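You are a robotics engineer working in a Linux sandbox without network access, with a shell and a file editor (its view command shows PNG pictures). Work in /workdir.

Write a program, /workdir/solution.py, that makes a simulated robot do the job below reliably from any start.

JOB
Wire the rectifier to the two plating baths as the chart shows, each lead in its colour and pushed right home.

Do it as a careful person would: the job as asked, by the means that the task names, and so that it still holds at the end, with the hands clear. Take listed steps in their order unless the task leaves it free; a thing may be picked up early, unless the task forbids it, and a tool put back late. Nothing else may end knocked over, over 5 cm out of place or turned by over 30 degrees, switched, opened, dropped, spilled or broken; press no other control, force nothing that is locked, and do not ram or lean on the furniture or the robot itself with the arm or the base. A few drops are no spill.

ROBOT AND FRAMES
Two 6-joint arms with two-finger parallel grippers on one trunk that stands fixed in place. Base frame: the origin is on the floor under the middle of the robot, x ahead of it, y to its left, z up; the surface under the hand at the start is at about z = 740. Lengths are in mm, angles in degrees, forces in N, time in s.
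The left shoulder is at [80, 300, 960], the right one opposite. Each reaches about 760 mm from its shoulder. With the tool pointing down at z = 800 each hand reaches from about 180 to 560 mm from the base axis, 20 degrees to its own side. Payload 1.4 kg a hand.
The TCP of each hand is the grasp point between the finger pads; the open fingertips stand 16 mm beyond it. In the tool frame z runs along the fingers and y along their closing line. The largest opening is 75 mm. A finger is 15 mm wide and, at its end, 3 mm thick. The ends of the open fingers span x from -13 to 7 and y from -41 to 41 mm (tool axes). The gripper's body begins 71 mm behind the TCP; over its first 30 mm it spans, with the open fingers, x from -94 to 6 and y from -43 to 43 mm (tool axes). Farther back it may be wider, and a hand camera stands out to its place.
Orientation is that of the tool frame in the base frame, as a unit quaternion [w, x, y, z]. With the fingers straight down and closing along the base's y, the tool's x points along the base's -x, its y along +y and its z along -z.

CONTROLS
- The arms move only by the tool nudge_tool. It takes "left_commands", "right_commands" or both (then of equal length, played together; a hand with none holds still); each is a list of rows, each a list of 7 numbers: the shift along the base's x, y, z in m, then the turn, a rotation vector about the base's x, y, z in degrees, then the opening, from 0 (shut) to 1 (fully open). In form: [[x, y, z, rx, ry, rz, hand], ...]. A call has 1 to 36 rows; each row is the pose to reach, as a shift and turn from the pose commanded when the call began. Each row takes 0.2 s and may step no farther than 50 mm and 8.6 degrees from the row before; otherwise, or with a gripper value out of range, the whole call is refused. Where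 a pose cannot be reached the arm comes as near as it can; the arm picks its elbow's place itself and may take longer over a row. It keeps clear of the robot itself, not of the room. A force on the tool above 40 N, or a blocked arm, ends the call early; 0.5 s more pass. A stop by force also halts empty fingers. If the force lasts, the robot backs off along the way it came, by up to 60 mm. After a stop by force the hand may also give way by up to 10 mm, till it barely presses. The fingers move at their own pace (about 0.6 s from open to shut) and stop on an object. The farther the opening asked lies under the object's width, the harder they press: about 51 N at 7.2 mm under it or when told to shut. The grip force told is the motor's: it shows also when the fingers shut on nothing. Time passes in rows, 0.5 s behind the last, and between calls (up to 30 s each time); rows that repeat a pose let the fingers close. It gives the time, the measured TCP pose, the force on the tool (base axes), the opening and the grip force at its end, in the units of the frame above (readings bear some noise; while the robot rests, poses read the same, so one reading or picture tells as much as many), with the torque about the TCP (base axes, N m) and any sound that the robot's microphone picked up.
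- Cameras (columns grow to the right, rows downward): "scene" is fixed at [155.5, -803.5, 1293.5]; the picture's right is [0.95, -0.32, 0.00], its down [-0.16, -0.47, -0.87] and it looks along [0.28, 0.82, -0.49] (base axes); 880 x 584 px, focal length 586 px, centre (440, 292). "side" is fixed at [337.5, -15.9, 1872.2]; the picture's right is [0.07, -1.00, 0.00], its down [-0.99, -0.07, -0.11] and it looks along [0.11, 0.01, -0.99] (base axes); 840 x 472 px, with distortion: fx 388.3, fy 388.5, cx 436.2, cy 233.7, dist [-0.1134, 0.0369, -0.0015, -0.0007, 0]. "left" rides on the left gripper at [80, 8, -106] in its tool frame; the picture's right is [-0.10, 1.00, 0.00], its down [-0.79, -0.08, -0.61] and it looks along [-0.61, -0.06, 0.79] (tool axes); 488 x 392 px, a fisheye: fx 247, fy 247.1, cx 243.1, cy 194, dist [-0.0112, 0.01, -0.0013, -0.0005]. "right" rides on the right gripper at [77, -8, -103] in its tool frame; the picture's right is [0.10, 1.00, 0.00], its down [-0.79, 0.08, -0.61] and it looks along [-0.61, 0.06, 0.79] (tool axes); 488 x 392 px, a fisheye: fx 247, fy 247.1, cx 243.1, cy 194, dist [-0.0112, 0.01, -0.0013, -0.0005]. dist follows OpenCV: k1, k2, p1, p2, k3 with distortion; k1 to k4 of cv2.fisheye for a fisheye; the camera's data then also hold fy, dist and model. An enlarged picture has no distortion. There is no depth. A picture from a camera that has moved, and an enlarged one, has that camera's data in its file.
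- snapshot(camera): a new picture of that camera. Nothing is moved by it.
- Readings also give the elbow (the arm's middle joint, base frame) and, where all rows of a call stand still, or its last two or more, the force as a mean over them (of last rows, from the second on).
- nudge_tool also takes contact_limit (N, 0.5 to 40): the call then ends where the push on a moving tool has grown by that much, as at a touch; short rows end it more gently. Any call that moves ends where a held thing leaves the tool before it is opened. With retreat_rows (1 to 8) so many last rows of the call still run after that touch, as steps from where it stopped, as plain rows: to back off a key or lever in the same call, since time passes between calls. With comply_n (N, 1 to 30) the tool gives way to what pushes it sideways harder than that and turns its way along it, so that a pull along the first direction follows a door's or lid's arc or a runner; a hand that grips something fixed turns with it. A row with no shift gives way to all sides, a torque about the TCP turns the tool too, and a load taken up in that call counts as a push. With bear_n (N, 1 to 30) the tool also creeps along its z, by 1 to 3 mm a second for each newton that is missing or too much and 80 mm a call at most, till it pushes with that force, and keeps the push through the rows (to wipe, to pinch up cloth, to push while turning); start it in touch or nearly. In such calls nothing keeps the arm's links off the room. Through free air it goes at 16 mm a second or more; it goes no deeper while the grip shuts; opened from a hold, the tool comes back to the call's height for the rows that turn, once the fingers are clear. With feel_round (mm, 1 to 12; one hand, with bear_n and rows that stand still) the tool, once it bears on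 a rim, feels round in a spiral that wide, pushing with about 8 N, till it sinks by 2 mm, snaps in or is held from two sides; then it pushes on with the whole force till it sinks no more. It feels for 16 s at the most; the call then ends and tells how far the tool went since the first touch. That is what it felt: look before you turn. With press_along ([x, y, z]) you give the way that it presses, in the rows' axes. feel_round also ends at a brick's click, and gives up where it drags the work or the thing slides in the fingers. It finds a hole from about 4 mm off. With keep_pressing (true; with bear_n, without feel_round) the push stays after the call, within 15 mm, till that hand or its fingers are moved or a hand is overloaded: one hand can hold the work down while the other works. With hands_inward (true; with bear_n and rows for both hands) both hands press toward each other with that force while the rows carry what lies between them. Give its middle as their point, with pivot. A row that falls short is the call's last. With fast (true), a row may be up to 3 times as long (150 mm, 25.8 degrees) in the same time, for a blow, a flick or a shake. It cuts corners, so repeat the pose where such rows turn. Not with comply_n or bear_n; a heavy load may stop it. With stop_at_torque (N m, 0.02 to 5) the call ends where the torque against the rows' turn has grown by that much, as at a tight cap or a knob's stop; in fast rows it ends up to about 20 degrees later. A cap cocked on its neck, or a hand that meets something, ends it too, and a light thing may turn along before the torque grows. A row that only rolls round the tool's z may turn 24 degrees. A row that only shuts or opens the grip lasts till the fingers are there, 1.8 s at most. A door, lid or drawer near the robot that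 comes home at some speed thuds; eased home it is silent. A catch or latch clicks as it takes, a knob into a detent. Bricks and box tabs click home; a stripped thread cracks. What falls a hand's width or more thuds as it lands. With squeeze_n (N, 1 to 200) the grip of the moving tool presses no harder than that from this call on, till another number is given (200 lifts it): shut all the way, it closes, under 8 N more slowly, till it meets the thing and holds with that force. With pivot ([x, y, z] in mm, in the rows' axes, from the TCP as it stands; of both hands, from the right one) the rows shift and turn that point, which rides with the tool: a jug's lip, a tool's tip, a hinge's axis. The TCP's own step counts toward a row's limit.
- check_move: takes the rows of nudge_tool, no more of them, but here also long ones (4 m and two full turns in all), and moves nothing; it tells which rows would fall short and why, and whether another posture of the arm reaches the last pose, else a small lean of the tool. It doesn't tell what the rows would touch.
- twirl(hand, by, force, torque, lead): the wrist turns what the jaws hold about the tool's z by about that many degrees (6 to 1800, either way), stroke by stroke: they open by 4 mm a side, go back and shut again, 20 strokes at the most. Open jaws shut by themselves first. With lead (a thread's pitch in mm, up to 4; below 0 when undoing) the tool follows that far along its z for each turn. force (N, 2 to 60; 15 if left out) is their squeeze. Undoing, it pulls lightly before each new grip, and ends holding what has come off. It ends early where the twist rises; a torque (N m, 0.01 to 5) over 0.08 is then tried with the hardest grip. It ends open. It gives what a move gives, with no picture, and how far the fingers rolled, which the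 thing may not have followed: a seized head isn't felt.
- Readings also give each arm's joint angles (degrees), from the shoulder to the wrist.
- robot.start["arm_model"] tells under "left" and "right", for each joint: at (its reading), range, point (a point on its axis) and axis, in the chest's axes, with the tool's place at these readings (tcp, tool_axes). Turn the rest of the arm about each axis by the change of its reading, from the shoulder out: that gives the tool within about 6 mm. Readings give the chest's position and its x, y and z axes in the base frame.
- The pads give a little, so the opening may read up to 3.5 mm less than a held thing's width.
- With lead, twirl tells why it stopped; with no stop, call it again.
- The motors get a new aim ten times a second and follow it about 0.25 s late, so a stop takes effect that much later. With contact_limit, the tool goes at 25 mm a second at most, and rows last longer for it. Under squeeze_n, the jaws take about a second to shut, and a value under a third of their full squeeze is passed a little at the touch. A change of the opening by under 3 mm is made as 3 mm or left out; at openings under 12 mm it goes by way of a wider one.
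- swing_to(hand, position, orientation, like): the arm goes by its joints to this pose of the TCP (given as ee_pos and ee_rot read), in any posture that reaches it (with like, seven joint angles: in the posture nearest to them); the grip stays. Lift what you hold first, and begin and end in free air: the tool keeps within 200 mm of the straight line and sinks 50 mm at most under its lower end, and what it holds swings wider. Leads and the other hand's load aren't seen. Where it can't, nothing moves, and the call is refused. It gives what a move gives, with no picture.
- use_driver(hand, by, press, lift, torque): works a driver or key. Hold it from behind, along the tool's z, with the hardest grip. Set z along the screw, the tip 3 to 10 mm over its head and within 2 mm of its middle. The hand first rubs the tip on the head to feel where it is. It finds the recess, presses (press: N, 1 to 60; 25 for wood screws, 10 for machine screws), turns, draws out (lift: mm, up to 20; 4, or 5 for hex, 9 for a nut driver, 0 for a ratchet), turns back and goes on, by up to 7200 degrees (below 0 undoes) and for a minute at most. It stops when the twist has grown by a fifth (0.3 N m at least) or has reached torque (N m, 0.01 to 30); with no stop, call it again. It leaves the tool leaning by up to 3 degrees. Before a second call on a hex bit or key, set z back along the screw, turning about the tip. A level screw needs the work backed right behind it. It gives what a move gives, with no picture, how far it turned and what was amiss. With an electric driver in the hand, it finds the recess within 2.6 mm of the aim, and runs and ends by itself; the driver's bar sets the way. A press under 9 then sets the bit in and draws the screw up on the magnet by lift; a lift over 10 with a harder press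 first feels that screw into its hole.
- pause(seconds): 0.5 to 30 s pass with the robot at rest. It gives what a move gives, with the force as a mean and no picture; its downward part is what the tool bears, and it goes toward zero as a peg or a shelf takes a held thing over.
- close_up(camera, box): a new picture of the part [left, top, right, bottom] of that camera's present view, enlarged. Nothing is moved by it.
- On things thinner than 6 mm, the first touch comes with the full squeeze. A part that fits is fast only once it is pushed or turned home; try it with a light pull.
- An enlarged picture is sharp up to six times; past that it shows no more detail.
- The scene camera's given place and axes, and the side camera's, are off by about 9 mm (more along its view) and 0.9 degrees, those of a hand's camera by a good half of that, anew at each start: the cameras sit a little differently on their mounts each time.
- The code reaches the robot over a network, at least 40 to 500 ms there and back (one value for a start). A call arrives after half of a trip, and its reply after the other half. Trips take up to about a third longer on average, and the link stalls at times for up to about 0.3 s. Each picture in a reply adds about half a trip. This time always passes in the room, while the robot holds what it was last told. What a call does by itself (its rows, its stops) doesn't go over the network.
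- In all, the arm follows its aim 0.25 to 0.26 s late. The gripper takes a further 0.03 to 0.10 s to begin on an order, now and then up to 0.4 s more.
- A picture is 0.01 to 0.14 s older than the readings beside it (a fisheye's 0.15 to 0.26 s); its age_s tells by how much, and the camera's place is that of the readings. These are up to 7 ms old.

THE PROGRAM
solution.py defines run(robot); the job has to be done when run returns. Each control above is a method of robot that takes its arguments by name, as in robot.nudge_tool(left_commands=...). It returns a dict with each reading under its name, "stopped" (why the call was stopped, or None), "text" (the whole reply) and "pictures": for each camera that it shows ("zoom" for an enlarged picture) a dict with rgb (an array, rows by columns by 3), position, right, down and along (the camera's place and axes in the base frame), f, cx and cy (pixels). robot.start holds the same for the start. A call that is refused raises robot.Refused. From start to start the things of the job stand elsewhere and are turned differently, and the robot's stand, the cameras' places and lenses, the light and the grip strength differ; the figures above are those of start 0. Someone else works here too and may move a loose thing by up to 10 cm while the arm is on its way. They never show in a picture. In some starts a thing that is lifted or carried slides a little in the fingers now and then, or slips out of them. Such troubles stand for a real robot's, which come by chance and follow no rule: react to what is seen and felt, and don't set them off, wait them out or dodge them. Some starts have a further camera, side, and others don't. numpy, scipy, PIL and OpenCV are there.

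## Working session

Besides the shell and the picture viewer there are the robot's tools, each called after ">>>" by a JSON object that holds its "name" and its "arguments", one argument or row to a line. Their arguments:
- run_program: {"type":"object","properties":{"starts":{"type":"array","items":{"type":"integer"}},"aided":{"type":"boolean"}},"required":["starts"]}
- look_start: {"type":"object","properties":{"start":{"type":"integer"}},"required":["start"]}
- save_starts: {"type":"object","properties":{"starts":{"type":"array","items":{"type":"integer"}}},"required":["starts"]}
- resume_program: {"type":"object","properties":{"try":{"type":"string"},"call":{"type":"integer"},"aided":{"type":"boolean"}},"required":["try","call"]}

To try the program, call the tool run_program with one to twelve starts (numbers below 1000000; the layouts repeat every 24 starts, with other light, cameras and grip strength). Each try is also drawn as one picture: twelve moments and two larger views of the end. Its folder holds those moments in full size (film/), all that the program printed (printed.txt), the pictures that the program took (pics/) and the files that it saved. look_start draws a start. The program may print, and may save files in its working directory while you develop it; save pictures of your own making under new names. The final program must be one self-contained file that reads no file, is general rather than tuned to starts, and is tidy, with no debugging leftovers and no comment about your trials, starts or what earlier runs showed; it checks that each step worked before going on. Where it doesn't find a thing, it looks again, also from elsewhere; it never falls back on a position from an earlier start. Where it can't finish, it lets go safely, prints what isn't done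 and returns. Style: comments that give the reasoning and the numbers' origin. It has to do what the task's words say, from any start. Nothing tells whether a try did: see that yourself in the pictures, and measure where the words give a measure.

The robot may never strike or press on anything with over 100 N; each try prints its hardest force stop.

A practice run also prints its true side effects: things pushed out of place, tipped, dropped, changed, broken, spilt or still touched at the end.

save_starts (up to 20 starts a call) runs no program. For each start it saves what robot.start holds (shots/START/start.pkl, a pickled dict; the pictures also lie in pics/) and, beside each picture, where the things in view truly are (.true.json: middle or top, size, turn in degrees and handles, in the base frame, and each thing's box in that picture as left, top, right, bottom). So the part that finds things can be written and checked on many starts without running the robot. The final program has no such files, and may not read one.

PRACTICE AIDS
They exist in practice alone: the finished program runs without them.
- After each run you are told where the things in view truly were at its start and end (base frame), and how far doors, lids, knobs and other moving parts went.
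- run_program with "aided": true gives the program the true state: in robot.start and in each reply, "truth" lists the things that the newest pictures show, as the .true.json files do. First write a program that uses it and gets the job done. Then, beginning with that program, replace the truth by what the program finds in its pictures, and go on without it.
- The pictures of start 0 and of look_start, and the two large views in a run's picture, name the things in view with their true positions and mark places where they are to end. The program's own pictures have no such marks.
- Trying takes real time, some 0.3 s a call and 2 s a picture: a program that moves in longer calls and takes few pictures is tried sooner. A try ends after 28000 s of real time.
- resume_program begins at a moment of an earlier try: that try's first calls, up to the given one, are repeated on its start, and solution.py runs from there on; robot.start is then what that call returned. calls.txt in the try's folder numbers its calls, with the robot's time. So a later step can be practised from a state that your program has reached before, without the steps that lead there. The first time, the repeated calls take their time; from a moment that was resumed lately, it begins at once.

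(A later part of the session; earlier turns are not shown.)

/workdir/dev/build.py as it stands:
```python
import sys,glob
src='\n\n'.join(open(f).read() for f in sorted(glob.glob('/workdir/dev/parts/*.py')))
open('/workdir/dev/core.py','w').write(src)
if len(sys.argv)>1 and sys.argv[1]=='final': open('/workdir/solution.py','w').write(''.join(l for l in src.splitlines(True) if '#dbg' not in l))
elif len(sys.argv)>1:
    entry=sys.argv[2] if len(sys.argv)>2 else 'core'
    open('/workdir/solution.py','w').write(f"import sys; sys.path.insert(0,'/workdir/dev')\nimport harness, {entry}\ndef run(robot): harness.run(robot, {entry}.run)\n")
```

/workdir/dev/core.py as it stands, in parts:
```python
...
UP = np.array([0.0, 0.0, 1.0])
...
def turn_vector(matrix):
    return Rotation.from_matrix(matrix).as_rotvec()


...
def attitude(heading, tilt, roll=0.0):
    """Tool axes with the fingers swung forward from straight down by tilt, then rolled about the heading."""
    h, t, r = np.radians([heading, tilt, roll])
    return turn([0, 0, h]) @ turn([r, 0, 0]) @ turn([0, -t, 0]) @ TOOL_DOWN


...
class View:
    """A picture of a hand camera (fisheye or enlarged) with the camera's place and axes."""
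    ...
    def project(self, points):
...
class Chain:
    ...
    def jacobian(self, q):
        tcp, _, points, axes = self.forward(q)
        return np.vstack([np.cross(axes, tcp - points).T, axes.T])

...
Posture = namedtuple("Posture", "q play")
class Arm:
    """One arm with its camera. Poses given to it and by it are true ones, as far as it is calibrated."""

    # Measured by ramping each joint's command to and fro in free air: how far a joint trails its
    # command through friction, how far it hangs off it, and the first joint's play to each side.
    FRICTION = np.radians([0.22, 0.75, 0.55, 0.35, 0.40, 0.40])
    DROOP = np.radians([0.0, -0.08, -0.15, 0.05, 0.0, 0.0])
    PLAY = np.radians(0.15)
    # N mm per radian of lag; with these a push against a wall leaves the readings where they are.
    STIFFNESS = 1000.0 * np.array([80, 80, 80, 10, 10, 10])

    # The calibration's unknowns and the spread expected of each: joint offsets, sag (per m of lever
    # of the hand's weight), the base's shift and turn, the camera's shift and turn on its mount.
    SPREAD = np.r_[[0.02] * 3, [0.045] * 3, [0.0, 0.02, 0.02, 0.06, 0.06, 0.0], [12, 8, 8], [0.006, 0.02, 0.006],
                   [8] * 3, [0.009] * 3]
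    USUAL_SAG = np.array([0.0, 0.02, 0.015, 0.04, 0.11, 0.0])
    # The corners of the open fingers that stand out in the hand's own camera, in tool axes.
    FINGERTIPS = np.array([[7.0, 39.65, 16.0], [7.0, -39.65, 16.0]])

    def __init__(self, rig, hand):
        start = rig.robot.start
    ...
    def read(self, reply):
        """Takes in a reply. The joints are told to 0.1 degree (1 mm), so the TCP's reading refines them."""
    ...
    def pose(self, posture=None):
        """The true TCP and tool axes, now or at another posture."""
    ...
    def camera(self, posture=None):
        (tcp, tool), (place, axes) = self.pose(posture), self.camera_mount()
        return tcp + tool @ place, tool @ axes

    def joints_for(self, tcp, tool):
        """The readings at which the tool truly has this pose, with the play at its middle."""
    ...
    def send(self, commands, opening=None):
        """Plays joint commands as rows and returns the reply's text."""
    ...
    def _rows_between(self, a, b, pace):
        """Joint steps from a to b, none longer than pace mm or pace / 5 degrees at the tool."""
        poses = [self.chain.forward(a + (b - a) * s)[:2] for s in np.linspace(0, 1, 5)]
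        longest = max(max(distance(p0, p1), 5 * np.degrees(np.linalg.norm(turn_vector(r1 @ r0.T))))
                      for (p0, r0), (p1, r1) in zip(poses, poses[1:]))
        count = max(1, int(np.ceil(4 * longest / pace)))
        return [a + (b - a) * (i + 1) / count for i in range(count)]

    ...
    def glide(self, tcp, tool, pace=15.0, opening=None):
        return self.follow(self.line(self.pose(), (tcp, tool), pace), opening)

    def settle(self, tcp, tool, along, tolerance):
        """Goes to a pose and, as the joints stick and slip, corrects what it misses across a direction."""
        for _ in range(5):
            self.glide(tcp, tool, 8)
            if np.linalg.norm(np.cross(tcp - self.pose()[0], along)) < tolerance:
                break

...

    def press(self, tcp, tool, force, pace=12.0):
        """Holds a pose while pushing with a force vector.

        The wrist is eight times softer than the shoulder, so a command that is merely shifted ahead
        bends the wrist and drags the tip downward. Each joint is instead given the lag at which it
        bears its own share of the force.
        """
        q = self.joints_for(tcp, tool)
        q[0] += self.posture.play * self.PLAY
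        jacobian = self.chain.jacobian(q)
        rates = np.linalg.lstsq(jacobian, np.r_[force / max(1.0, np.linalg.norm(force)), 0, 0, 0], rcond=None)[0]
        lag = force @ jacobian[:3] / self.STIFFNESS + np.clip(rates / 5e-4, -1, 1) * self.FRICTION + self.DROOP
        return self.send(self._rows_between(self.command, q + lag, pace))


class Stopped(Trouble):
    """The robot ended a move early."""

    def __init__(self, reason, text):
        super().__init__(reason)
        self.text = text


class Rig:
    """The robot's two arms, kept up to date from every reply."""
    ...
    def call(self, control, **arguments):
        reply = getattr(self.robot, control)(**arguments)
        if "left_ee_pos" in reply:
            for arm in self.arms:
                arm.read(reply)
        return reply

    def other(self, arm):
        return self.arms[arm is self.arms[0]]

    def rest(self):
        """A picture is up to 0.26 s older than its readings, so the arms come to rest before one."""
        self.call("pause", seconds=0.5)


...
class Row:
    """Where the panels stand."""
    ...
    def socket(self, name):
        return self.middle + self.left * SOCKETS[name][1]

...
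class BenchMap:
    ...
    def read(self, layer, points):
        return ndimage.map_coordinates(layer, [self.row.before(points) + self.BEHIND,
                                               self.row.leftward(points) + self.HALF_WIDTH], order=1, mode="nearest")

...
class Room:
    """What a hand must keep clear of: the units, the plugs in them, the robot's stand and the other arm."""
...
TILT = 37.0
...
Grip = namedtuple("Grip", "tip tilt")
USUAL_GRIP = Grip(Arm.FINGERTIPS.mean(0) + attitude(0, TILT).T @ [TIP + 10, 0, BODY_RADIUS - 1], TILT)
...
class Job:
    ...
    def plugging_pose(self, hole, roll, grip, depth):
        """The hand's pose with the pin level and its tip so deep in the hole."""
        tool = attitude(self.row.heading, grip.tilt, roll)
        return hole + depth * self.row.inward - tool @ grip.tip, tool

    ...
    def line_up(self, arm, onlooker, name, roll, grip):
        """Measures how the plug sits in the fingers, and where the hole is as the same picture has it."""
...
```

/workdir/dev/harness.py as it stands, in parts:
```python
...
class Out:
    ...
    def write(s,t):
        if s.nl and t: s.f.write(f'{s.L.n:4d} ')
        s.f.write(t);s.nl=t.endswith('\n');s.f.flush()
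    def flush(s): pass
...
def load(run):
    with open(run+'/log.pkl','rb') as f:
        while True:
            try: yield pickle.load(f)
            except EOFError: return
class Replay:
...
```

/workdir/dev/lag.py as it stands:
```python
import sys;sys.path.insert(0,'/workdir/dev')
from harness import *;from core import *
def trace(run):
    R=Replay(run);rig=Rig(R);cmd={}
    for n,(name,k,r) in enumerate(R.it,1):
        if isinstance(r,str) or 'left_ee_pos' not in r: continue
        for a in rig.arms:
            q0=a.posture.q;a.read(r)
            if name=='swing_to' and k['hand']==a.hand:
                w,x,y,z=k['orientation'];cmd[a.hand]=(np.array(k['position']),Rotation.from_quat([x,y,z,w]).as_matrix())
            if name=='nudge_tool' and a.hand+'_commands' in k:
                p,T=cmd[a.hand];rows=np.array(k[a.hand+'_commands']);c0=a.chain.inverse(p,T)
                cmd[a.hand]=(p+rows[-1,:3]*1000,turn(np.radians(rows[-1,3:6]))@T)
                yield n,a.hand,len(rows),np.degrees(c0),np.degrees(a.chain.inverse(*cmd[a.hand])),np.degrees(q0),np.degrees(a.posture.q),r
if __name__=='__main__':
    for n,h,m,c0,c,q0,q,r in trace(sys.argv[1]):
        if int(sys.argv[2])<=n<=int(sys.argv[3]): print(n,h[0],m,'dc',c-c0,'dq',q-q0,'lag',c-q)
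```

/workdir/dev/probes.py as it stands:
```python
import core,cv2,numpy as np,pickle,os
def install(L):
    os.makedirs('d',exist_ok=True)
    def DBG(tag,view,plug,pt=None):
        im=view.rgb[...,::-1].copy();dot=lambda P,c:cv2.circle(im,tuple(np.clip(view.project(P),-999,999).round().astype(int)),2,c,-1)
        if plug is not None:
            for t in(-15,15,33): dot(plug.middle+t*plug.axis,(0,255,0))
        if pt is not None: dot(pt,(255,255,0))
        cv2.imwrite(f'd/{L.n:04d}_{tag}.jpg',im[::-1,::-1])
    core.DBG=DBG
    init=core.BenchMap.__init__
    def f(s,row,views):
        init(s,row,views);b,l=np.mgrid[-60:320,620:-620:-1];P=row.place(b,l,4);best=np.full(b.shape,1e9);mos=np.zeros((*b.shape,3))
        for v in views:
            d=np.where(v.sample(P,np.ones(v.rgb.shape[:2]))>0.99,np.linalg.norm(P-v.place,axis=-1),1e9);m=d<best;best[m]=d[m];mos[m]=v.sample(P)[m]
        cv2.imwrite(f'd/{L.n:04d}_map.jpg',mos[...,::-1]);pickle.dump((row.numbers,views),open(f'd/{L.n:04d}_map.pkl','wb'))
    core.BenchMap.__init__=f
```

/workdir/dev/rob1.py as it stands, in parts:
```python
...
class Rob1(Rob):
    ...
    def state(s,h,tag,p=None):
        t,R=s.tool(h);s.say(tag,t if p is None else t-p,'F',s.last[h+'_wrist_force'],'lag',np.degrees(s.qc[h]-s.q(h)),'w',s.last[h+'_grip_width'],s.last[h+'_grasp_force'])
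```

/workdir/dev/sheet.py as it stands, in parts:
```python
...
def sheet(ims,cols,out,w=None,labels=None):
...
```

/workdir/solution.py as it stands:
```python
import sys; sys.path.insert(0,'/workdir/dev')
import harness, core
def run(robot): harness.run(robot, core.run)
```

```bash
cd /workdir && cat >> dev/probes.py <<'E'
    keep_states(L,'state.pkl')
def keep_states(L,path):
    f=open(path,'wb');jobs=[];ji=core.Job.__init__;call=core.Rig.call
    def init(s,rig): ji(s,rig);jobs.append(s)
    def c(s,control,**k):
        if jobs and jobs[-1].row is not None:
            j=jobs[-1];pickle.dump((L.n,[(a.errors,a.command,a.opening,tuple(a.posture)) for a in s.arms],j.row.numbers,list(j.seated)),f);f.flush()
        return call(s,control,**k)
    core.Job.__init__=init;core.Rig.call=c
def restore(L,run,n):
    """the job as it stood after call n of a run"""
    import harness
    run='/workdir/runs/'+run;now=L.start;L.start=next(harness.load(run))[2];rig=core.Rig(L);job=core.Job(rig)
    with open(run+'/state.pkl','rb') as f:
        while True:
            m,arms,row,seated=pickle.load(f)
            if m==n: break
    for a,(e,c,o,p) in zip(rig.arms,arms): a.errors,a.command,a.opening,a.posture=e,c,o,core.Posture(*p)
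    job.row=core.Row(*row);job.seated+=seated;job.room=core.Room(rig,job.row,job.seated);rig.rest()
    return job
E
python3 - <<'E'
import sys,io,contextlib;sys.path.insert(0,'/workdir/dev')
import harness,core,probes
R=harness.Replay('/workdir/runs/012_start4');probes.keep_states(R,'/workdir/runs/012_start4/state.pkl')
with contextlib.redirect_stdout(io.StringIO()): core.run(R)
print(R.n)
E
cat > dev/x1.py <<'E'
from core import *
import probes
def run(L):
    job=probes.restore(L,'012_start4',136);arm=job.rig.arms[1];row=job.row;hole=row.socket('gold probe');inw=row.inward
    grip=Grip(USUAL_GRIP.tip+attitude(0,TILT).T@[0,0,-1.3],37)
    def tip():
        p,T=arm.pose();d=p+T@grip.tip-hole;return np.array([d@inw,d@row.left,d[2]])
    def rows(pose,forces):
        q=arm.joints_for(*pose);q[0]+=arm.posture.play*arm.PLAY;J=arm.chain.jacobian(q)
        rates=np.linalg.lstsq(J,np.r_[inw,0,0,0],rcond=None)[0];out=[arm.command]
        for F in forces: out+=arm._rows_between(out[-1],q+F@J[:3]/arm.STIFFNESS+np.sign(F@inw)*np.clip(rates/5e-4,-1,1)*arm.FRICTION+arm.DROOP,30)
        return arm.send(out[1:])
    for dy,dz in((2,0),(0,2),(-3,0),(0,-2),(3.5,0),(0,3.5),(0,-3.5),(0,7)):
        aim=hole+dy*row.left+dz*UP
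        arm.glide(*job.plugging_pose(aim,0,grip,-10),8);arm.settle(*job.plugging_pose(aim,0,grip,-4),inw,1.0);print('offset',dy,dz,'lined',tip())
        P=job.plugging_pose(aim,0,grip,1)
        rows(P,[0.5*inw,1*inw,2*inw,2*inw]);print('  2N',tip())
        for Lf in(1,1.5,2,2.5,3,3.5):
            s=''
            for half in range(4):
                rows(P,[2*inw+Lf*(np.cos(a)*row.left+np.sin(a)*UP) for a in np.radians([45,90])+half*np.pi/2]);s+=str(tip().round(1))
            print('  L',Lf,s)
            if tip()[0]>3.3: break
        rows(P,[2*inw,4*inw,7*inw,7*inw]);print('  7N',tip())
        rows(job.plugging_pose(aim,0,grip,tip()[0]-2),[0*inw]);print('  0N',tip())
        arm.glide(*job.plugging_pose(aim,0,grip,-14),5);print('  out',tip())
E
python3 dev/build.py dev x1
```

```text
Traceback (most recent call last):
  File "<stdin>", line 4, in <module>
  File "/workdir/dev/core.py", line 1328, in run
    job.run()
    ~~~~~~~^^
  File "/workdir/dev/core.py", line 1021, in run
    self.carry_out(self.choose())
    ~~~~~~~~~~~~~~^^^^^^^^^^^^^^^
  File "/workdir/dev/core.py", line 1135, in carry_out
    if plan.direct and self.plug_in(arm, task.socket):
                       ~~~~~~~~~~~~^^^^^^^^^^^^^^^^^^
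  File "/workdir/dev/core.py", line 1227, in plug_in
    grip, aim = self.line_up(arm, onlooker, name, roll, grip)
                ~~~~~~~~~~~~^^^^^^^^^^^^^^^^^^^^^^^^^^^^^^^^^
  File "/workdir/dev/core.py", line 1256, in line_up
    self.rig.rest()
    ~~~~~~~~~~~~~^^
  File "/workdir/dev/core.py", line 465, in rest
    self.call("pause", seconds=0.5)
    ~~~~~~~~~^^^^^^^^^^^^^^^^^^^^^^
  File "/workdir/dev/probes.py", line 25, in c
    return call(s,control,**k)
  File "/workdir/dev/core.py", line 454, in call
    reply = getattr(self.robot, control)(**arguments)
  File "/workdir/dev/harness.py", line 42, in f
    n,kk,r=next(s.it);s.n+=1;assert n==name,(s.n,n,name)
                                    ^^^^^^^
AssertionError: (135, 'nudge_tool', 'pause')
```

>>> {"name": "resume_program", "arguments": {
  "try": "012_start4",
  "call": 136,
  "aided": true
}}

```text
start 4: the program ran to its end; ended at 188 s after 0 calls; force stops 0; side effects: line yellow2 b is still touched; picture: runs/013_start4/film.png
truly, at the start (base frame, mm): red lead middle [424.0, 74.0, 742.0]; red plug middle [459.0, 324.0, 746.0], turned 75.0 degrees; red plug middle [401.0, -177.0, 746.0], turned 74.0 degrees; black lead middle [296.0, 202.0, 742.0]; black plug middle [287.0, 453.0, 746.0], turned 86.0 degrees; black plug middle [305.0, -50.0, 746.0], turned 74.0 degrees; yellow lead middle [451.0, -43.0, 742.0]; yellow plug middle [462.0, 209.0, 746.0], turned 82.0 degrees; yellow plug middle [444.0, -295.0, 746.0], turned 94.0 degrees; black lead middle [240.0, -81.0, 742.0]; black plug middle [248.0, 171.0, 746.0], turned 82.0 degrees; black plug middle [231.0, -333.0, 746.0], turned 70.0 degrees; red lead middle [363.0, -38.0, 742.0]; red plug middle [345.0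, 213.0, 746.0], turned 102.0 degrees; red plug middle [381.0, -290.0, 746.0], turned 73.0 degrees
truly, at the end (base frame, mm): red lead middle [398.0, 194.0, 756.0]; red plug middle [482.0, 373.0, 746.0], turned -8.0 degrees; red plug middle [479.0, 162.0, 785.0], turned 174.0 degrees; black lead middle [296.0, 202.0, 742.0]; black plug middle [287.0, 453.0, 746.0], turned 82.0 degrees; black plug middle [305.0, -50.0, 746.0], turned 76.0 degrees; yellow lead middle [389.0, -34.0, 751.0]; yellow plug middle [462.0, 191.0, 746.0], turned -1.0 degrees; yellow plug middle [445.0, -188.0, 783.0], turned 175.0 degrees; black lead middle [240.0, -81.0, 742.0]; black plug middle [248.0, 171.0, 746.0], turned 82.0 degrees; black plug middle [231.0, -333.0, 746.0], turned 70.0 degrees; red lead middle [363.0, -38.0, 742.0]; red plug middle [345.0, 213.0, 746.0], turned 77.0 degrees; red plug middle [381.0, -290.0, 746.0], turned 78.0 degrees
CRASH
```

```bash
cd /workdir && python3 - <<'E'
import sys,pickle,numpy as np;sys.path.insert(0,'/workdir/dev')
import lag
run='/workdir/runs/012_start4';S=[]
with open(run+'/state.pkl','rb') as f:
    try:
        while True:S.append(pickle.load(f))
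    except EOFError: pass
S=[s for s in S if s[0]<=123];m,arms,row,seated=S[-1];arms=[list(a) for a in arms]
for n,h,m,c0,c,q0,q,r in lag.trace(run):
    if n>123:
        a=arms[h=='right'];a[1]=np.radians(c);a[3]=(np.radians(q),np.clip(a[3][1]+(q[0]-q0[0])/0.15,-1,1));S.append((n,[tuple(a) for a in arms],row,seated))
with open(run+'/state.pkl','wb') as f:
    for s in S: pickle.dump(s,f)
E
```

```text
(no output)
```

>>> {"name": "resume_program", "arguments": {
  "try": "012_start4",
  "call": 135,
  "aided": true
}}

```text
start 4: the program ran to its end; ended at 187 s after 0 calls; force stops 0; side effects: line yellow2 b is still touched; picture: runs/014_start4/film.png
truly, at the start (base frame, mm): red lead middle [424.0, 74.0, 742.0]; red plug middle [459.0, 324.0, 746.0], turned 75.0 degrees; red plug middle [401.0, -177.0, 746.0], turned 74.0 degrees; black lead middle [296.0, 202.0, 742.0]; black plug middle [287.0, 453.0, 746.0], turned 86.0 degrees; black plug middle [305.0, -50.0, 746.0], turned 74.0 degrees; yellow lead middle [451.0, -43.0, 742.0]; yellow plug middle [462.0, 209.0, 746.0], turned 82.0 degrees; yellow plug middle [444.0, -295.0, 746.0], turned 94.0 degrees; black lead middle [240.0, -81.0, 742.0]; black plug middle [248.0, 171.0, 746.0], turned 82.0 degrees; black plug middle [231.0, -333.0, 746.0], turned 70.0 degrees; red lead middle [363.0, -38.0, 742.0]; red plug middle [345.0, 213.0, 746.0], turned 102.0 degrees; red plug middle [381.0, -290.0, 746.0], turned 73.0 degrees
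truly, at the end (base frame, mm): red lead middle [398.0, 194.0, 756.0]; red plug middle [482.0, 373.0, 746.0], turned -8.0 degrees; red plug middle [479.0, 162.0, 785.0], turned 174.0 degrees; black lead middle [296.0, 202.0, 742.0]; black plug middle [287.0, 453.0, 746.0], turned 82.0 degrees; black plug middle [305.0, -50.0, 746.0], turned 76.0 degrees; yellow lead middle [389.0, -34.0, 751.0]; yellow plug middle [462.0, 191.0, 746.0], turned -1.0 degrees; yellow plug middle [445.0, -188.0, 783.0], turned 175.0 degrees; black lead middle [240.0, -81.0, 742.0]; black plug middle [248.0, 171.0, 746.0], turned 82.0 degrees; black plug middle [231.0, -333.0, 746.0], turned 70.0 degrees; red lead middle [363.0, -38.0, 742.0]; red plug middle [345.0, 213.0, 746.0], turned 77.0 degrees; red plug middle [381.0, -290.0, 746.0], turned 78.0 degrees
CRASH
```

```bash
cd /workdir && cat runs/014_start4/out.txt; sed -n 130,140p runs/012_start4/calls.txt; python3 - <<'E'
import sys;sys.path.insert(0,'/workdir/dev')
import harness
for n,(name,k,r) in enumerate(harness.load('/workdir/runs/012_start4')):
    if 132<n<139: print(n,name)
E
```

```text
   0 Traceback (most recent call last):
  File "/workdir/dev/harness.py", line 29, in run
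    fn(L)
    ~~^^^
  File "/workdir/dev/x1.py", line 4, in run
    job=probes.restore(L,'012_start4',136);arm=job.rig.arms[1];row=job.row;hole=row.socket('gold probe');inw=row.inward
  File "/workdir/dev/probes.py", line 33, in restore
    m,arms,row,seated=pickle.load(f)
                      ~~~~~~~~~~~^^^
EOFError: Ran out of input
   0 
   0 wall 0 cpu 0
130 181.8 s nudge_tool
131 182.7 s nudge_tool
132 183.7 s nudge_tool
133 184.7 s nudge_tool
134 186.0 s nudge_tool
135 187.2 s nudge_tool
136 188.2 s pause
137 188.3 s close_up
138 188.7 s close_up
139 189.7 s nudge_tool
140 190.4 s nudge_tool
133 nudge_tool
134 nudge_tool
135 nudge_tool
136 pause
137 close_up
138 close_up
```

```bash
cd /workdir && sed -i "s/'012_start4',136/'012_start4',135/" dev/x1.py
```

```text
(no output)
```

>>> {"name": "resume_program", "arguments": {
  "try": "012_start4",
  "call": 135,
  "aided": true
}}

```text
start 4: the program ran to its end; ended at 390 s after 200 calls; force stops 0; side effects: line yellow2 b is still touched; picture: runs/015_start4/film.png
truly, at the start (base frame, mm): red lead middle [424.0, 74.0, 742.0]; red plug middle [459.0, 324.0, 746.0], turned 75.0 degrees; red plug middle [401.0, -177.0, 746.0], turned 74.0 degrees; black lead middle [296.0, 202.0, 742.0]; black plug middle [287.0, 453.0, 746.0], turned 86.0 degrees; black plug middle [305.0, -50.0, 746.0], turned 74.0 degrees; yellow lead middle [451.0, -43.0, 742.0]; yellow plug middle [462.0, 209.0, 746.0], turned 82.0 degrees; yellow plug middle [444.0, -295.0, 746.0], turned 94.0 degrees; black lead middle [240.0, -81.0, 742.0]; black plug middle [248.0, 171.0, 746.0], turned 82.0 degrees; black plug middle [231.0, -333.0, 746.0], turned 70.0 degrees; red lead middle [363.0, -38.0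, 742.0]; red plug middle [345.0, 213.0, 746.0], turned 102.0 degrees; red plug middle [381.0, -290.0, 746.0], turned 73.0 degrees
truly, at the end (base frame, mm): red lead middle [398.0, 194.0, 756.0]; red plug middle [482.0, 373.0, 746.0], turned -8.0 degrees; red plug middle [479.0, 162.0, 785.0], turned 174.0 degrees; black lead middle [296.0, 202.0, 742.0]; black plug middle [287.0, 453.0, 746.0], turned 82.0 degrees; black plug middle [305.0, -50.0, 746.0], turned 76.0 degrees; yellow lead middle [387.0, -35.0, 753.0]; yellow plug middle [463.0, 191.0, 746.0], turned -5.0 degrees; yellow plug middle [444.0, -187.0, 792.0], turned -179.0 degrees; black lead middle [240.0, -81.0, 742.0]; black plug middle [248.0, 171.0, 746.0], turned 82.0 degrees; black plug middle [231.0, -333.0, 746.0], turned 70.0 degrees; red lead middle [363.0, -38.0, 742.0]; red plug middle [345.0, 213.0, 746.0], turned 72.0 degrees; red plug middle [381.0, -290.0, 746.0], turned 79.0 degrees
```

```bash
cd /workdir && cat $(ls -d runs/* | tail -1)/out.txt
```

```text
   4 offset 2 0 lined [-4.64  2.12  0.3 ]
   5   2N [0.87 3.66 1.18]
   9   L 1 [1.1 3.5 1.2][0.8 2.  0.3][ 0.7  2.1 -0.4][ 1.   3.  -0.3]
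  13   L 1.5 [ 1.2  2.4 -0.2][ 2.1 -1.4 -0. ][ 1.6 -0.3 -0.4][ 2.   0.9 -0.2]
  17   L 2 [ 2.4 -0.1  0.3][ 2.  -1.9 -0.3][ 2.2 -0.4 -1. ][ 2.7  0.5 -0.2]
  21   L 2.5 [ 3.1 -0.9  0.1][ 2.5 -2.3 -0.7][ 1.9 -1.  -1.9][ 2.   1.2 -1.4]
  25   L 3 [ 4.1 -0.2 -0.1][ 3.5 -2.  -0.5][ 3.3 -0.9 -1.1][ 3.7  1.2 -0.5]
  26   7N [ 5.1  -0.62  0.53]
  27   0N [ 2.75 -0.25 -1.09]
  28   out [-15.19   1.16  -0.25]
  30 offset 0 2 lined [-4.12 -0.86  2.02]
  31   2N [0.93 0.13 2.32]
  35   L 1 [1.1 0.1 2.5][ 1.1 -0.7  2.1][ 1.  -0.3  2.4][1.  0.3 2.7]
  39   L 1.5 [ 1.4 -0.2  2.6][ 0.7 -1.3  2.2][ 1.  -1.3  0.8][1.2 0.4 1.1]
  43   L 2 [ 1.4 -0.2  1.6][ 1.2 -2.6  1. ][ 1.  -1.4  0.4][1.3 0.8 0.9]
  47   L 2.5 [ 1.5 -0.1  1.2][ 0.7 -5.9  0.3][ 0.4 -4.  -0.5][1.6 1.  0.2]
  51   L 3 [ 2.2 -0.1  0.8][ 1.4 -3.8 -0. ][ 0.8 -3.  -2.5][ 2.   1.5 -1.1]
  55   L 3.5 [ 3.9 -0.5  0.2][ 3.1 -2.5 -0.7][ 0.5 -2.5 -2.6][ 1.6  2.2 -1.2]
  56   7N [ 4.33 -0.83  0.56]
  57   0N [ 1.4  -1.59 -1.23]
  58   out [-15.02  -1.26   1.08]
  60 offset -3 0 lined [-3.99 -2.92 -0.48]
  61   2N [ 1.2  -3.17  0.49]
  65   L 1 [ 2.1 -1.9  0.8][ 1.8 -2.3  0.4][ 2.3 -1.9 -0.1][ 2.4 -1.   0.1]
  69   L 1.5 [ 2.6 -1.7  0.1][ 2.2 -2.  -0.1][ 2.7 -1.7 -0.6][ 2.9 -0.5 -0.3]
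  73   L 2 [ 3.1 -1.4  0. ][ 2.7 -2.2 -0.8][ 2.3 -1.2 -1. ][ 2.9  0.1 -0.3]
  77   L 2.5 [ 3.4 -0.8  0.1][ 2.9 -2.6 -1. ][ 2.6 -1.9 -1.1][ 3.1  0.6 -0.3]
  81   L 3 [ 3.7 -1.1  0.3][ 3.  -2.4 -0.8][ 2.5 -1.6 -1.3][ 3.1  0.8 -0.4]
  85   L 3.5 [ 3.9 -0.8  0.1][ 3.2 -2.6 -0.4][ 2.6 -2.  -1. ][ 3.3  0.9 -0.5]
  86   7N [ 5.78 -1.49  0.67]
  87   0N [ 3.69 -1.77 -0.85]
  88   out [-15.64  -4.47  -0.41]
  90 offset 0 -2 lined [-4.79  0.98 -2.29]
  91   2N [ 3.   -0.91 -0.3 ]
  95   L 1 [ 3.1 -0.9 -0.2][ 3.6 -1.5 -0.4][ 4.6 -1.3 -1.1][ 5.  -0.5 -0.8]
  96   7N [ 7.55 -1.24 -0.02]
  97   0N [ 6.04 -1.03 -0.92]
  98   out [-16.41  -1.02  -2.69]
 100 offset 3.5 0 lined [-3.32  3.48  0.14]
 101   2N [0.85 3.44 0.16]
 105   L 1 [1.1 3.6 0.4][1.  2.7 0.1][ 0.8  2.8 -0.8][ 0.9  3.5 -1.1]
 109   L 1.5 [ 1.2  2.7 -0.7][ 1.  2. -1.][ 0.6  2.  -1.8][ 0.8  2.9 -1.3]
 113   L 2 [ 1.   2.6 -1. ][ 2.7 -1.9 -0.5][ 2.7 -0.7 -1.3][ 2.8  0.8 -0.5]
 117   L 2.5 [ 3.8 -0.1  0.3][ 3.3 -1.8 -0.6][ 2.7 -0.9 -1. ][ 3.4  1.1 -0.4]
 118   7N [ 6.2  -0.6   0.62]
 119   0N [ 4.32 -0.27 -0.84]
 120   out [-15.6    1.78  -0.29]
 125 offset 0 3.5 lined [-3.11  0.71  3.57]
 126   2N [0.83 1.45 4.47]
 130   L 1 [1.2 1.  4.8][1.1 0.3 4.3][1.  0.2 3.7][1.  2.1 4.1]
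 134   L 1.5 [1.3 1.4 4.4][ 0.8 -0.5  3.7][ 0.8 -0.3  2.6][1.  2.4 3.4]
 138   L 2 [1.4 1.8 3.4][ 0.8 -2.4  2.9][ 0.4 -1.9  1.3][0.9 1.2 2. ]
 142   L 2.5 [1.3 0.3 2.4][ 0.8 -7.   1.4][ 0.1 -4.7  0.7][1.  1.4 1.7]
 146   L 3 [ 1.7 -0.8  2.4][ 1.  -8.2  1.5][ 0.4 -5.1 -0.5][1.6 1.6 0.8]
 150   L 3.5 [ 2.2 -0.1  1.2][  0.9 -11.7  -0.5][-0.7 -8.2 -2.4][1.6 2.3 0.4]
 151   7N [ 3.55 -0.76  1.17]
 152   0N [ 1.83 -0.86  0.04]
 153   out [-15.39  -0.73   2.3 ]
 156 offset 0 -3.5 lined [-4.2  -0.65 -3.43]
 157   2N [ 0.91  1.76 -1.67]
 161   L 1 [ 1.   1.6 -1.6][ 2.1 -1.8 -1.8][ 2.1 -1.9 -1.9][ 2.2 -1.2 -1.6]
 165   L 1.5 [ 2.8 -1.9 -1. ][ 3.8 -2.2 -0.9][ 4.7 -1.3 -1.1][ 5.  -0.4 -0.8]
 166   7N [ 6.51 -0.97  0.29]
 167   0N [ 5.08 -0.83 -1.13]
 168   out [-15.22  -0.23  -4.37]
 172 offset 0 7 lined [-3.96  0.92  7.23]
 173   2N [0.84 2.99 8.76]
 177   L 1 [1.2 2.9 9. ][1.2 1.1 8.2][0.9 0.1 6.7][0.9 0.3 6.2]
 181   L 1.5 [1.2 0.2 6.8][ 1.1 -0.5  6.3][ 0.8 -0.3  5.9][1.  1.3 5.9]
 185   L 2 [1.2 0.5 6.2][ 0.9 -0.8  5.6][ 0.6 -0.4  5. ][1.1 2.  5.7]
 189   L 2.5 [1.4 1.5 6.2][ 1.  -5.1  4.9][ 0.4 -3.6  4.8][1.2 3.1 5.5]
 193   L 3 [2.  2.  6.3][ 1.  -7.5  5.3][ 0.3 -4.5  4. ][1.2 7.4 5.7]
 197   L 3.5 [2.1 6.1 6.5][ 1.  -9.5  4.7][-0.2 -5.1  2.1][ 1.1 11.3  4.7]
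 198   7N [2.48 8.4  5.72]
 199   0N [0.11 5.05 5.06]
 200   out [-16.07  -0.76   6.75]
 200 wall 308 cpu 2
```

```bash
cd /workdir && cat > dev/off.py <<'E'
"""offline access to the views of a run with the arms' state"""
import sys,pickle;sys.path.insert(0,'/workdir/dev')
from harness import *;from core import *
def states(run):
    S={}
    with open(run+'/state.pkl','rb') as f:
        try:
            while True: s=pickle.load(f);S[s[0]]=s
        except EOFError: return S
def views(run,want=None):
    run=run if '/' in run else '/workdir/runs/'+run;S=states(run);R=Replay(run);rig=Rig(R)
    for n,(name,k,r) in enumerate(R.it,1):
        if name in('close_up','snapshot') and n in S and(want is None or n in want):
            for a,(e,c,o,p) in zip(rig.arms,S[n][1]): a.errors,a.command,a.opening,a.posture=e,c,o,Posture(*p)
            a=rig.arms[k['camera']=='right']
            yield n,rig,a,Row(*S[n][2]),View(r['pictures']['zoom' if name=='close_up' else a.hand],*a.camera())
E
python3 - <<'E'
import sys;sys.path.insert(0,'/workdir/dev')
from off import *;from sheet import sheet
ims=[]
for n,rig,a,row,v in views('012_start4',(83,123,138,175)):
    im=cv2.resize(v.rgb[...,::-1],None,fx=2,fy=2,interpolation=cv2.INTER_CUBIC);p,T=a.pose();F=T@attitude(0,TILT).T
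    tip=p+T@USUAL_GRIP.tip+F@[0,0,{83:-1.2,123:-.2,138:-.8,175:-3.6}[n]];print(v.rgb.shape)
    for x,r in((-2,2),(-19,6),(-47,6)):
        P=v.project(tip+np.array([[x,r,r],[x,-r,r],[x,-r,-r],[x,r,-r]])@F.T)*2+.5
        cv2.polylines(im,[np.int32(P)],True,(0,255,0),1)
    ims.append(im[::-1,::-1][350:,250:750])
sheet(ims,4,'v/a.png')
E
```

```text
(488, 488, 3)
(488, 488, 3)
```

View /workdir/v/a.png

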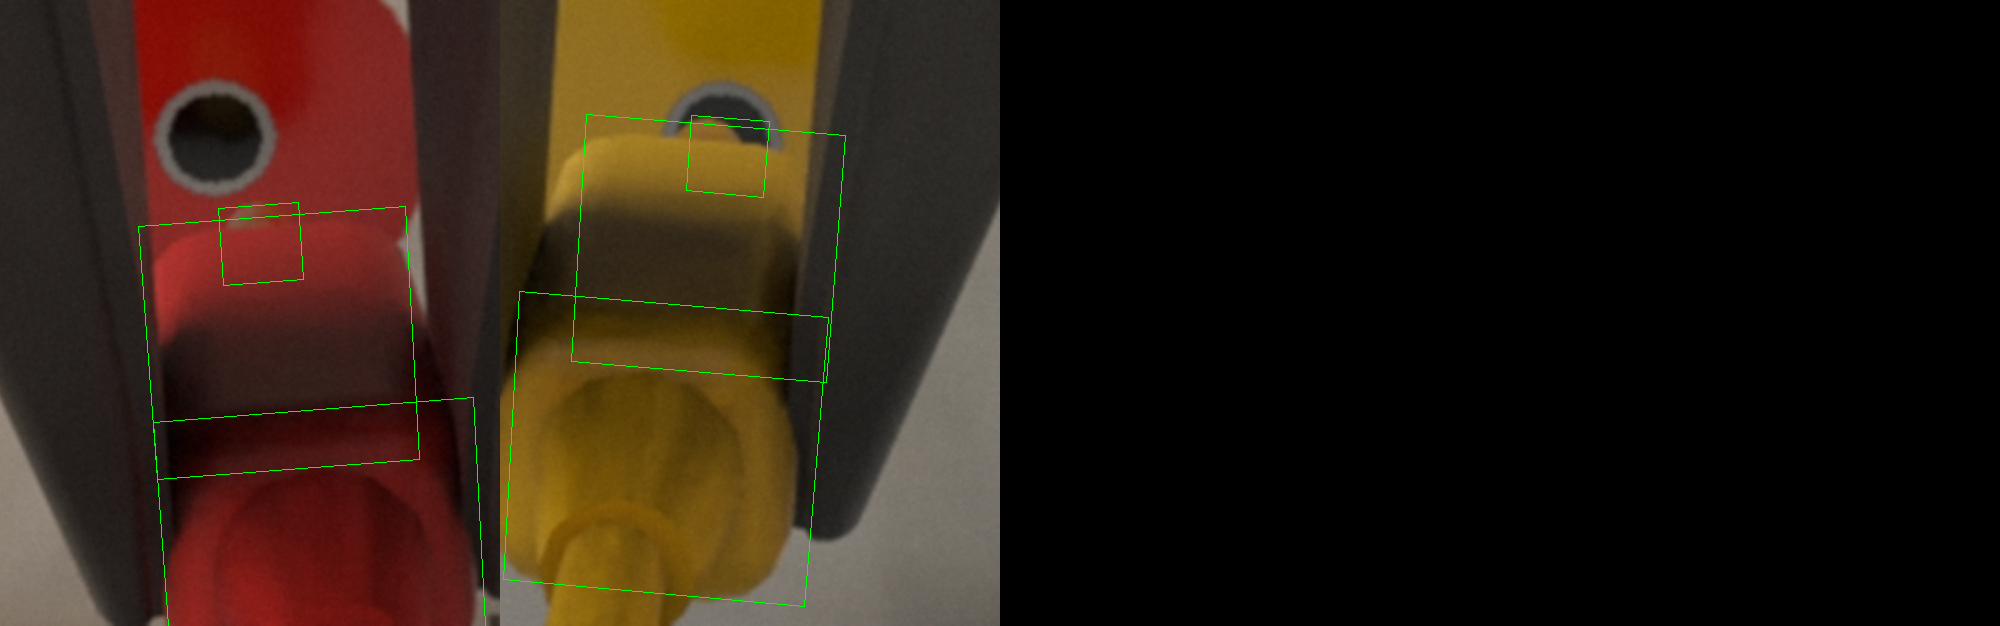

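```bash
cd /workdir && python3 - <<'E'
import sys;sys.path.insert(0,'/workdir/dev')
import harness
for n,(name,k,r) in enumerate(harness.load('/workdir/runs/012_start4')):
    if n in(171,187): print(n,list(r.keys()));print(r['text'],r['stopped'])
p='dev/parts/b_arm.py';s=open(p).read()
a=s.index("    def press(self");b=s.index("class Stopped")
s=s[:a]+'''    def press(self, tcp, tool, along, loads):
        """Holds a pose while bearing along a direction with one load (force, then torque) after the other.

        The wrist is eight times softer than the shoulder, so a command that is merely shifted ahead
        bends the wrist and drags the tip downward. Each joint is instead given the lag at which it
        bears its own share of the load. Returns the tool's true pose under the last load.
        """
        q = self.joints_for(tcp, tool)
        q[0] += self.posture.play * self.PLAY
        jacobian = self.chain.jacobian(q)
        rates = np.linalg.lstsq(jacobian, np.r_[along, 0, 0, 0], rcond=None)[0]
        drag = np.clip(rates / 5e-4, -1, 1) * self.FRICTION + self.DROOP
        commands = [self.command]
        for load in loads:
            commands += self._rows_between(commands[-1], q + drag + load @ jacobian / self.STIFFNESS * (1 + self.GIVE), 25)
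        self.send(commands[1:])
        strain = (self.command - drag - self.posture.q) * self.GIVE
        return self.pose(self.posture._replace(q=self.posture.q - strain))


'''+s[b:]
s=s.replace("""    STIFFNESS = 1000.0 * np.array([80, 80, 80, 10, 10, 10])
""","""    STIFFNESS = 1000.0 * np.array([80, 80, 80, 10, 10, 10])
    # Beyond its motor a joint gives by this share of its lag, unseen by the readings (0.3 mm per N in all).
    GIVE = np.array([0.15, 0.18, 0.15, 0.05, 0.06, 0.05])
""")
open(p,'w').write(s)
E
cat > dev/x1.py <<'E'
from core import *
import probes
def run(L):
    job=probes.restore(L,'012_start4',135);arm=job.rig.arms[1];row=job.row;hole=row.socket('gold probe');inw=row.inward
    grip=Grip(USUAL_GRIP.tip+attitude(0,TILT).T@[0,0.9,-1.0],37);F=np.array([inw,row.left,UP]);texts=[];call=job.rig.call
    def c(n,**k): r=call(n,**k);texts.append(r);return r
    job.rig.call=c
    def rel(P): return F@(P[0]+P[1]@grip.tip-hole)
    ang=[0]
    def push(t,loads,sign=1):
        P=job.plugging_pose(hole+np.r_[0,t[1:]]@F,0,grip,t[0]);got=arm.press(*P,sign*inw,[np.r_[np.array(l[:3])@F,np.array(l[3:] or(0,0,0))@F] for l in loads]);ang[0]=np.degrees(turn_vector(got[1]@P[1].T));return rel(got)
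    circ=np.radians(np.arange(45,361,45))
    for (dy,dz),rock in(((0,0),0),((2.5,0),150),((0,2.5),0),((-2,-2),150),((0,0),0),((0,0),150)):
        aim=hole+dy*row.left+dz*UP
        arm.glide(*job.plugging_pose(aim,0,grip,-10),8);arm.settle(*job.plugging_pose(aim,0,grip,-3),inw,1.0);print('offset',dy,dz,'rock',rock,'lined',rel(arm.pose()))
        t=push([0.5,dy,dz],[(0,0,0),(1,0,0),(2,0,0),(4,0,0),(4,0,0)]);print('  touch',t)
        for s in(1,1.7,2.3,2.9,3.5):
            if t[0]>5: break
            t=push([t[0]+.5,dy,dz],[(2,s*np.cos(a),1.2*s*np.sin(a)) for a in circ]+[(4,0,0)]*2);print('  sway',s,t)
        if t[0]>5:
            c0=t[1:]
            for f in range(6,24,2):
                t=push([min(t[0]+1,18),*c0],([(f,0,0,0,rock*np.cos(a),rock*np.sin(a)) for a in circ] if rock else [(f,0,0)])+[(f,0,0)]);print('  F',f,t,ang[0],texts[-1]['right_wrist_force'])
                if 'snap' in texts[-1]['text']: break
            for f in range(0,-24,-4):
                t=push([t[0]-1,*c0],[(f,0,0)]*2,-1)
                if t[0]<11: break
            print('  pulled',f,t)
        arm.glide(*job.plugging_pose(aim,0,grip,-14),5);print('  out',rel(arm.pose()))
        g,_=job.line_up(arm,job.rig.arms[0],'gold probe',0,grip);grip=Grip(g.tip+[0,.9,0],g.tilt)
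E
python3 dev/build.py dev x1
```

```text
171 ['stopped', 'text', 't', 'left_ee_pos', 'left_ee_rot', 'left_wrist_force', 'left_wrist_torque', 'left_grip_width', 'left_grasp_force', 'left_joint angles', 'left_elbow', 'right_ee_pos', 'right_ee_rot', 'right_wrist_force', 'right_wrist_torque', 'right_grip_width', 'right_grasp_force', 'right_joint angles', 'right_elbow', "right joints allow a turn about the tool's z of", 'chest position', 'chest axes', 'heard', 'truth', 'pictures']
t: 219.3
left_ee_pos: [329.5, -2.0, 859.5]
left_ee_rot: [0.268, 0.438, 0.85, -0.119]
left_wrist_force: [-1.2, 1.1, 1.0]
left_wrist_torque: [0.05, 0.02, -0.01]
left_grip_width: 74.9
left_grasp_force: 0.0
left_joint angles: [48.2, 15.6, 0.0, 119.5, 11.0, 88.4, -5.8]
left_elbow: [121.1, 232.0, 1213.9]
right_ee_pos: [462.0, -184.0, 797.3]
right_ee_rot: [0.324, 0.038, 0.945, 0.01]
right_wrist_force: [4.2, 1.0, -1.7]
right_wrist_torque: [-0.06, 0.16, 0.04]
right_grip_width: 10.9
right_grasp_force: 51.7
right_joint angles: [18.8, 26.0, 0.0, 124.1, -6.2, 101.8, 19.6]
right_elbow: [187.9, -256.1, 1196.9]
right joints allow a turn about the tool's z of: [100.0, -140.0]
chest position: [0.2, 0.0, 959.9]
chest axes: [[1.0, 0.0, -0.0001], [0.0, 1.0, 0.0], [0.0001, 0.0, 1.0]]
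heard: snap None
187 ['stopped', 'text', 't', 'left_ee_pos', 'left_ee_rot', 'left_wrist_force', 'left_wrist_torque', 'left_grip_width', 'left_grasp_force', 'left_joint angles', 'left_elbow', 'right_ee_pos', 'right_ee_rot', 'right_wrist_force', 'right_wrist_torque', 'right_grip_width', 'right_grasp_force', 'right_joint angles', 'right_elbow', 'right hand out of reach, approached as far as the arm can', "right joints allow a turn about the tool's z of", 'chest position', 'chest axes', 'truth', 'pictures']
t: 237.0
left_ee_pos: [329.0, -1.9, 859.2]
left_ee_rot: [0.267, 0.438, 0.85, -0.119]
left_wrist_force: [0.1, 0.0, 1.7]
left_wrist_torque: [0.01, -0.01, -0.01]
left_grip_width: 74.9
left_grasp_force: 0.1
left_joint angles: [48.3, 15.6, 0.0, 119.5, 10.9, 88.4, -5.8]
left_elbow: [121.1, 232.0, 1213.9]
right_ee_pos: [329.6, -176.1, 816.8]
right_ee_rot: [0.305, 0.406, 0.854, -0.114]
right_wrist_force: [-1.7, -2.6, 0.2]
right_wrist_torque: [0.06, -0.03, -0.01]
right_grip_width: 10.9
right_grasp_force: 52.4
right_joint angles: [37.7, 13.8, 0.0, 131.6, 29.5, 127.8, 86.8]
right_elbow: [126.1, -249.0, 1215.9]
right hand out of reach, approached as far as the arm can: row 11 (row 11: the arm would meet the other arm; short by 7.0 mm and 8.0 degrees)
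right joints allow a turn about the tool's z of: [0.0, 0.0]
chest position: [0.1, 0.0, 959.9]
chest axes: [[1.0, 0.0, 0.0], [0.0, 1.0, 0.0], [0.0, 0.0, 1.0]] None
```

>>> {"name": "resume_program", "arguments": {
  "try": "012_start4",
  "call": 135,
  "aided": true
}}

```text
start 4: the program ran to its end; ended at 327 s after 90 calls; force stops 0; side effects: line yellow2 b is still touched; picture: runs/016_start4/film.png
truly, at the start (base frame, mm): red lead middle [424.0, 74.0, 742.0]; red plug middle [459.0, 324.0, 746.0], turned 75.0 degrees; red plug middle [401.0, -177.0, 746.0], turned 74.0 degrees; black lead middle [296.0, 202.0, 742.0]; black plug middle [287.0, 453.0, 746.0], turned 86.0 degrees; black plug middle [305.0, -50.0, 746.0], turned 74.0 degrees; yellow lead middle [451.0, -43.0, 742.0]; yellow plug middle [462.0, 209.0, 746.0], turned 82.0 degrees; yellow plug middle [444.0, -295.0, 746.0], turned 94.0 degrees; black lead middle [240.0, -81.0, 742.0]; black plug middle [248.0, 171.0, 746.0], turned 82.0 degrees; black plug middle [231.0, -333.0, 746.0], turned 70.0 degrees; red lead middle [363.0, -38.0, 742.0]; red plug middle [345.0, 213.0, 746.0], turned 102.0 degrees; red plug middle [381.0, -290.0, 746.0], turned 73.0 degrees
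truly, at the end (base frame, mm): red lead middle [398.0, 194.0, 756.0]; red plug middle [482.0, 373.0, 746.0], turned -8.0 degrees; red plug middle [479.0, 162.0, 785.0], turned 174.0 degrees; black lead middle [296.0, 202.0, 742.0]; black plug middle [287.0, 453.0, 746.0], turned 82.0 degrees; black plug middle [305.0, -50.0, 746.0], turned 76.0 degrees; yellow lead middle [387.0, -34.0, 748.0]; yellow plug middle [463.0, 191.0, 746.0], turned -4.0 degrees; yellow plug middle [443.0, -188.0, 785.0], turned -180.0 degrees; black lead middle [240.0, -81.0, 742.0]; black plug middle [248.0, 171.0, 746.0], turned 82.0 degrees; black plug middle [231.0, -333.0, 746.0], turned 70.0 degrees; red lead middle [362.0, -38.0, 742.0]; red plug middle [345.0, 213.0, 746.0], turned 78.0 degrees; red plug middle [381.0, -290.0, 746.0], turned 94.0 degrees
CRASH
```

```bash
cd /workdir && cat $(ls -d runs/* | tail -1)/out.txt
```

```text
   4 offset 0 0 rock 0 lined [-3.92 -0.48 -0.16]
   5   touch [-0.63 -0.97 -0.54]
   6   sway 1 [ 0.07 -1.37 -1.31]
   7   sway 1.7 [ 0.8  -0.86 -2.05]
   8   sway 2.3 [ 1.57 -0.62 -2.14]
   9   sway 2.9 [ 2.44 -0.77 -2.28]
  10   sway 3.5 [ 3.55 -0.95 -2.09]
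  11   out [-15.89  -0.78  -1.87]
  13    held [ 0.2 -0.  -0.5] 37.0 0.88 disc [-0.   1.   0.8] 0.85
  16 offset 2.5 0 rock 150 lined [-3.28  2.66 -0.02]
  17   touch [-0.69  2.95 -0.9 ]
  18   sway 1 [-0.51  2.62 -1.38]
  19   sway 1.7 [ 0.93 -1.09 -0.97]
  20   sway 2.3 [ 0.7  -0.57 -3.01]
  21   sway 2.9 [ 2.74 -0.82 -1.67]
  22   sway 3.5 [ 3.58 -0.91 -1.75]
  23   out [-15.46   1.29  -1.32]
  25    held [ 0.2 -0.  -0.8] 37.0 0.87 disc [-0.   1.2  0.8] 0.85
  31 offset 0 2.5 rock 0 lined [-3.21  0.24  2.98]
  32   touch [-0.67  0.93  2.08]
  33   sway 1 [-0.58  0.56  1.87]
  34   sway 1.7 [-0.25 -0.96 -0.64]
  35   sway 2.3 [ 0.24 -0.34 -0.63]
  36   sway 2.9 [ 0.56 -0.55 -1.12]
  37   sway 3.5 [ 2.45 -1.04 -2.24]
  38   out [-14.7   -0.83   2.78]
  40    held [ 0.39  0.   -0.88] 38.0 0.87 disc [-0.   1.8  1. ] 0.87
  43 offset -2 -2 rock 150 lined [-2.5  -1.61 -1.84]
  44   touch [ 2.16 -0.66 -1.85]
  45   sway 1 [ 3.91 -0.95 -2.12]
  46   sway 1.7 [ 4.66 -0.79 -2.08]
  47   sway 2.3 [ 4.75 -0.75 -2.13]
  48   sway 2.9 [ 4.99 -0.67 -2.12]
  49   sway 3.5 [ 5.1  -0.72 -1.94]
  50   F 6 [ 5.39 -1.17 -2.7 ] [0.44 0.55 0.07] [-8.4, -1.1, 1.5]
  51   F 8 [ 6.75 -0.97 -3.01] [0.43 0.47 0.03] [-7.4, 0.6, -0.8]
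  52   F 10 [ 8.86 -1.69 -4.28] [0.47 0.4  0.  ] [-10.5, -0.5, -0.2]
  53   F 12 [ 8.5  -1.74 -5.14] [0.34 0.76 0.07] [-16.2, -2.5, -1.0]
  54   F 14 [ 8.23 -1.94 -5.97] [ 0.3   0.84 -0.03] [-12.0, -1.3, 2.0]
  55   F 16 [ 7.61 -2.25 -6.78] [ 0.36  0.97 -0.15] [-17.4, -1.5, -1.8]
  56   F 18 [ 7.39 -2.53 -7.06] [ 0.33  1.01 -0.14] [-14.7, 1.3, -1.9]
  57   F 20 [ 6.93 -3.19 -8.24] [ 0.32  1.15 -0.31] [-16.5, 0.0, -2.4]
  58   F 22 [ 6.82 -3.   -8.85] [ 0.35  1.22 -0.31] [-19.6, -0.5, -2.8]
  62   pulled -12 [10.45  2.12  4.04]
  63   out [-14.39  -2.23  -3.7 ]
  65    held [ 1.29  0.   -0.98] 38.0 0.88 disc [-0.   2.6  1.4] 0.87
  69 offset 0 0 rock 0 lined [-3.1   0.23 -0.5 ]
  70   touch [ 2.   -0.62 -0.53]
  71   sway 1 [ 3.16 -0.93 -1.57]
  72   sway 1.7 [ 5.17 -0.85 -1.58]
  73   F 6 [ 5.92 -0.85 -2.52] [0.02 0.43 0.16] [-8.9, -0.3, 0.1]
  74   F 8 [ 6.55 -1.11 -3.02] [-0.06  0.44  0.04] [-11.1, -1.4, -0.8]
  75   F 10 [ 8.18 -1.28 -3.79] [-0.07  0.29 -0.04] [-10.8, -0.9, -2.6]
  76   F 12 [ 9.61 -1.87 -5.07] [ 0.05  0.3  -0.18] [-13.5, -1.2, -1.2]
  77   F 14 [ 8.76 -2.13 -5.68] [ 0.12  0.54 -0.18] [-14.6, -0.7, -1.9]
  78   F 16 [ 8.66 -2.35 -6.37] [ 0.27  0.63 -0.13] [-15.9, -0.7, -2.4]
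  79   F 18 [ 8.   -2.55 -6.87] [ 0.25  0.79 -0.16] [-18.0, -0.5, -4.7]
  80   F 20 [ 7.57 -2.99 -7.85] [ 0.24  0.92 -0.21] [-22.3, -1.6, -3.3]
  81   F 22 [ 7.35 -3.14 -8.95] [ 0.16  1.   -0.2 ] [-18.7, -0.1, -4.3]
  86   pulled -16 [-68.29 -14.41 -45.87]
  87   out [-15.93  -1.69  -1.18]
  89    held [1.39 0.   6.16] 28.0 0.86 disc [-0.   2.2  1.4] 0.88
  90 Traceback (most recent call last):
  File "/workdir/dev/harness.py", line 29, in run
    fn(L)
    ~~^^^
  File "/workdir/dev/x1.py", line 30, in run
    g,_=job.line_up(arm,job.rig.arms[0],'gold probe',0,grip);grip=Grip(g.tip+[0,.9,0],g.tilt)
                                                                       ^^^^^
AttributeError: 'NoneType' object has no attribute 'tip'
  90 
  90 wall 197 cpu 4
```

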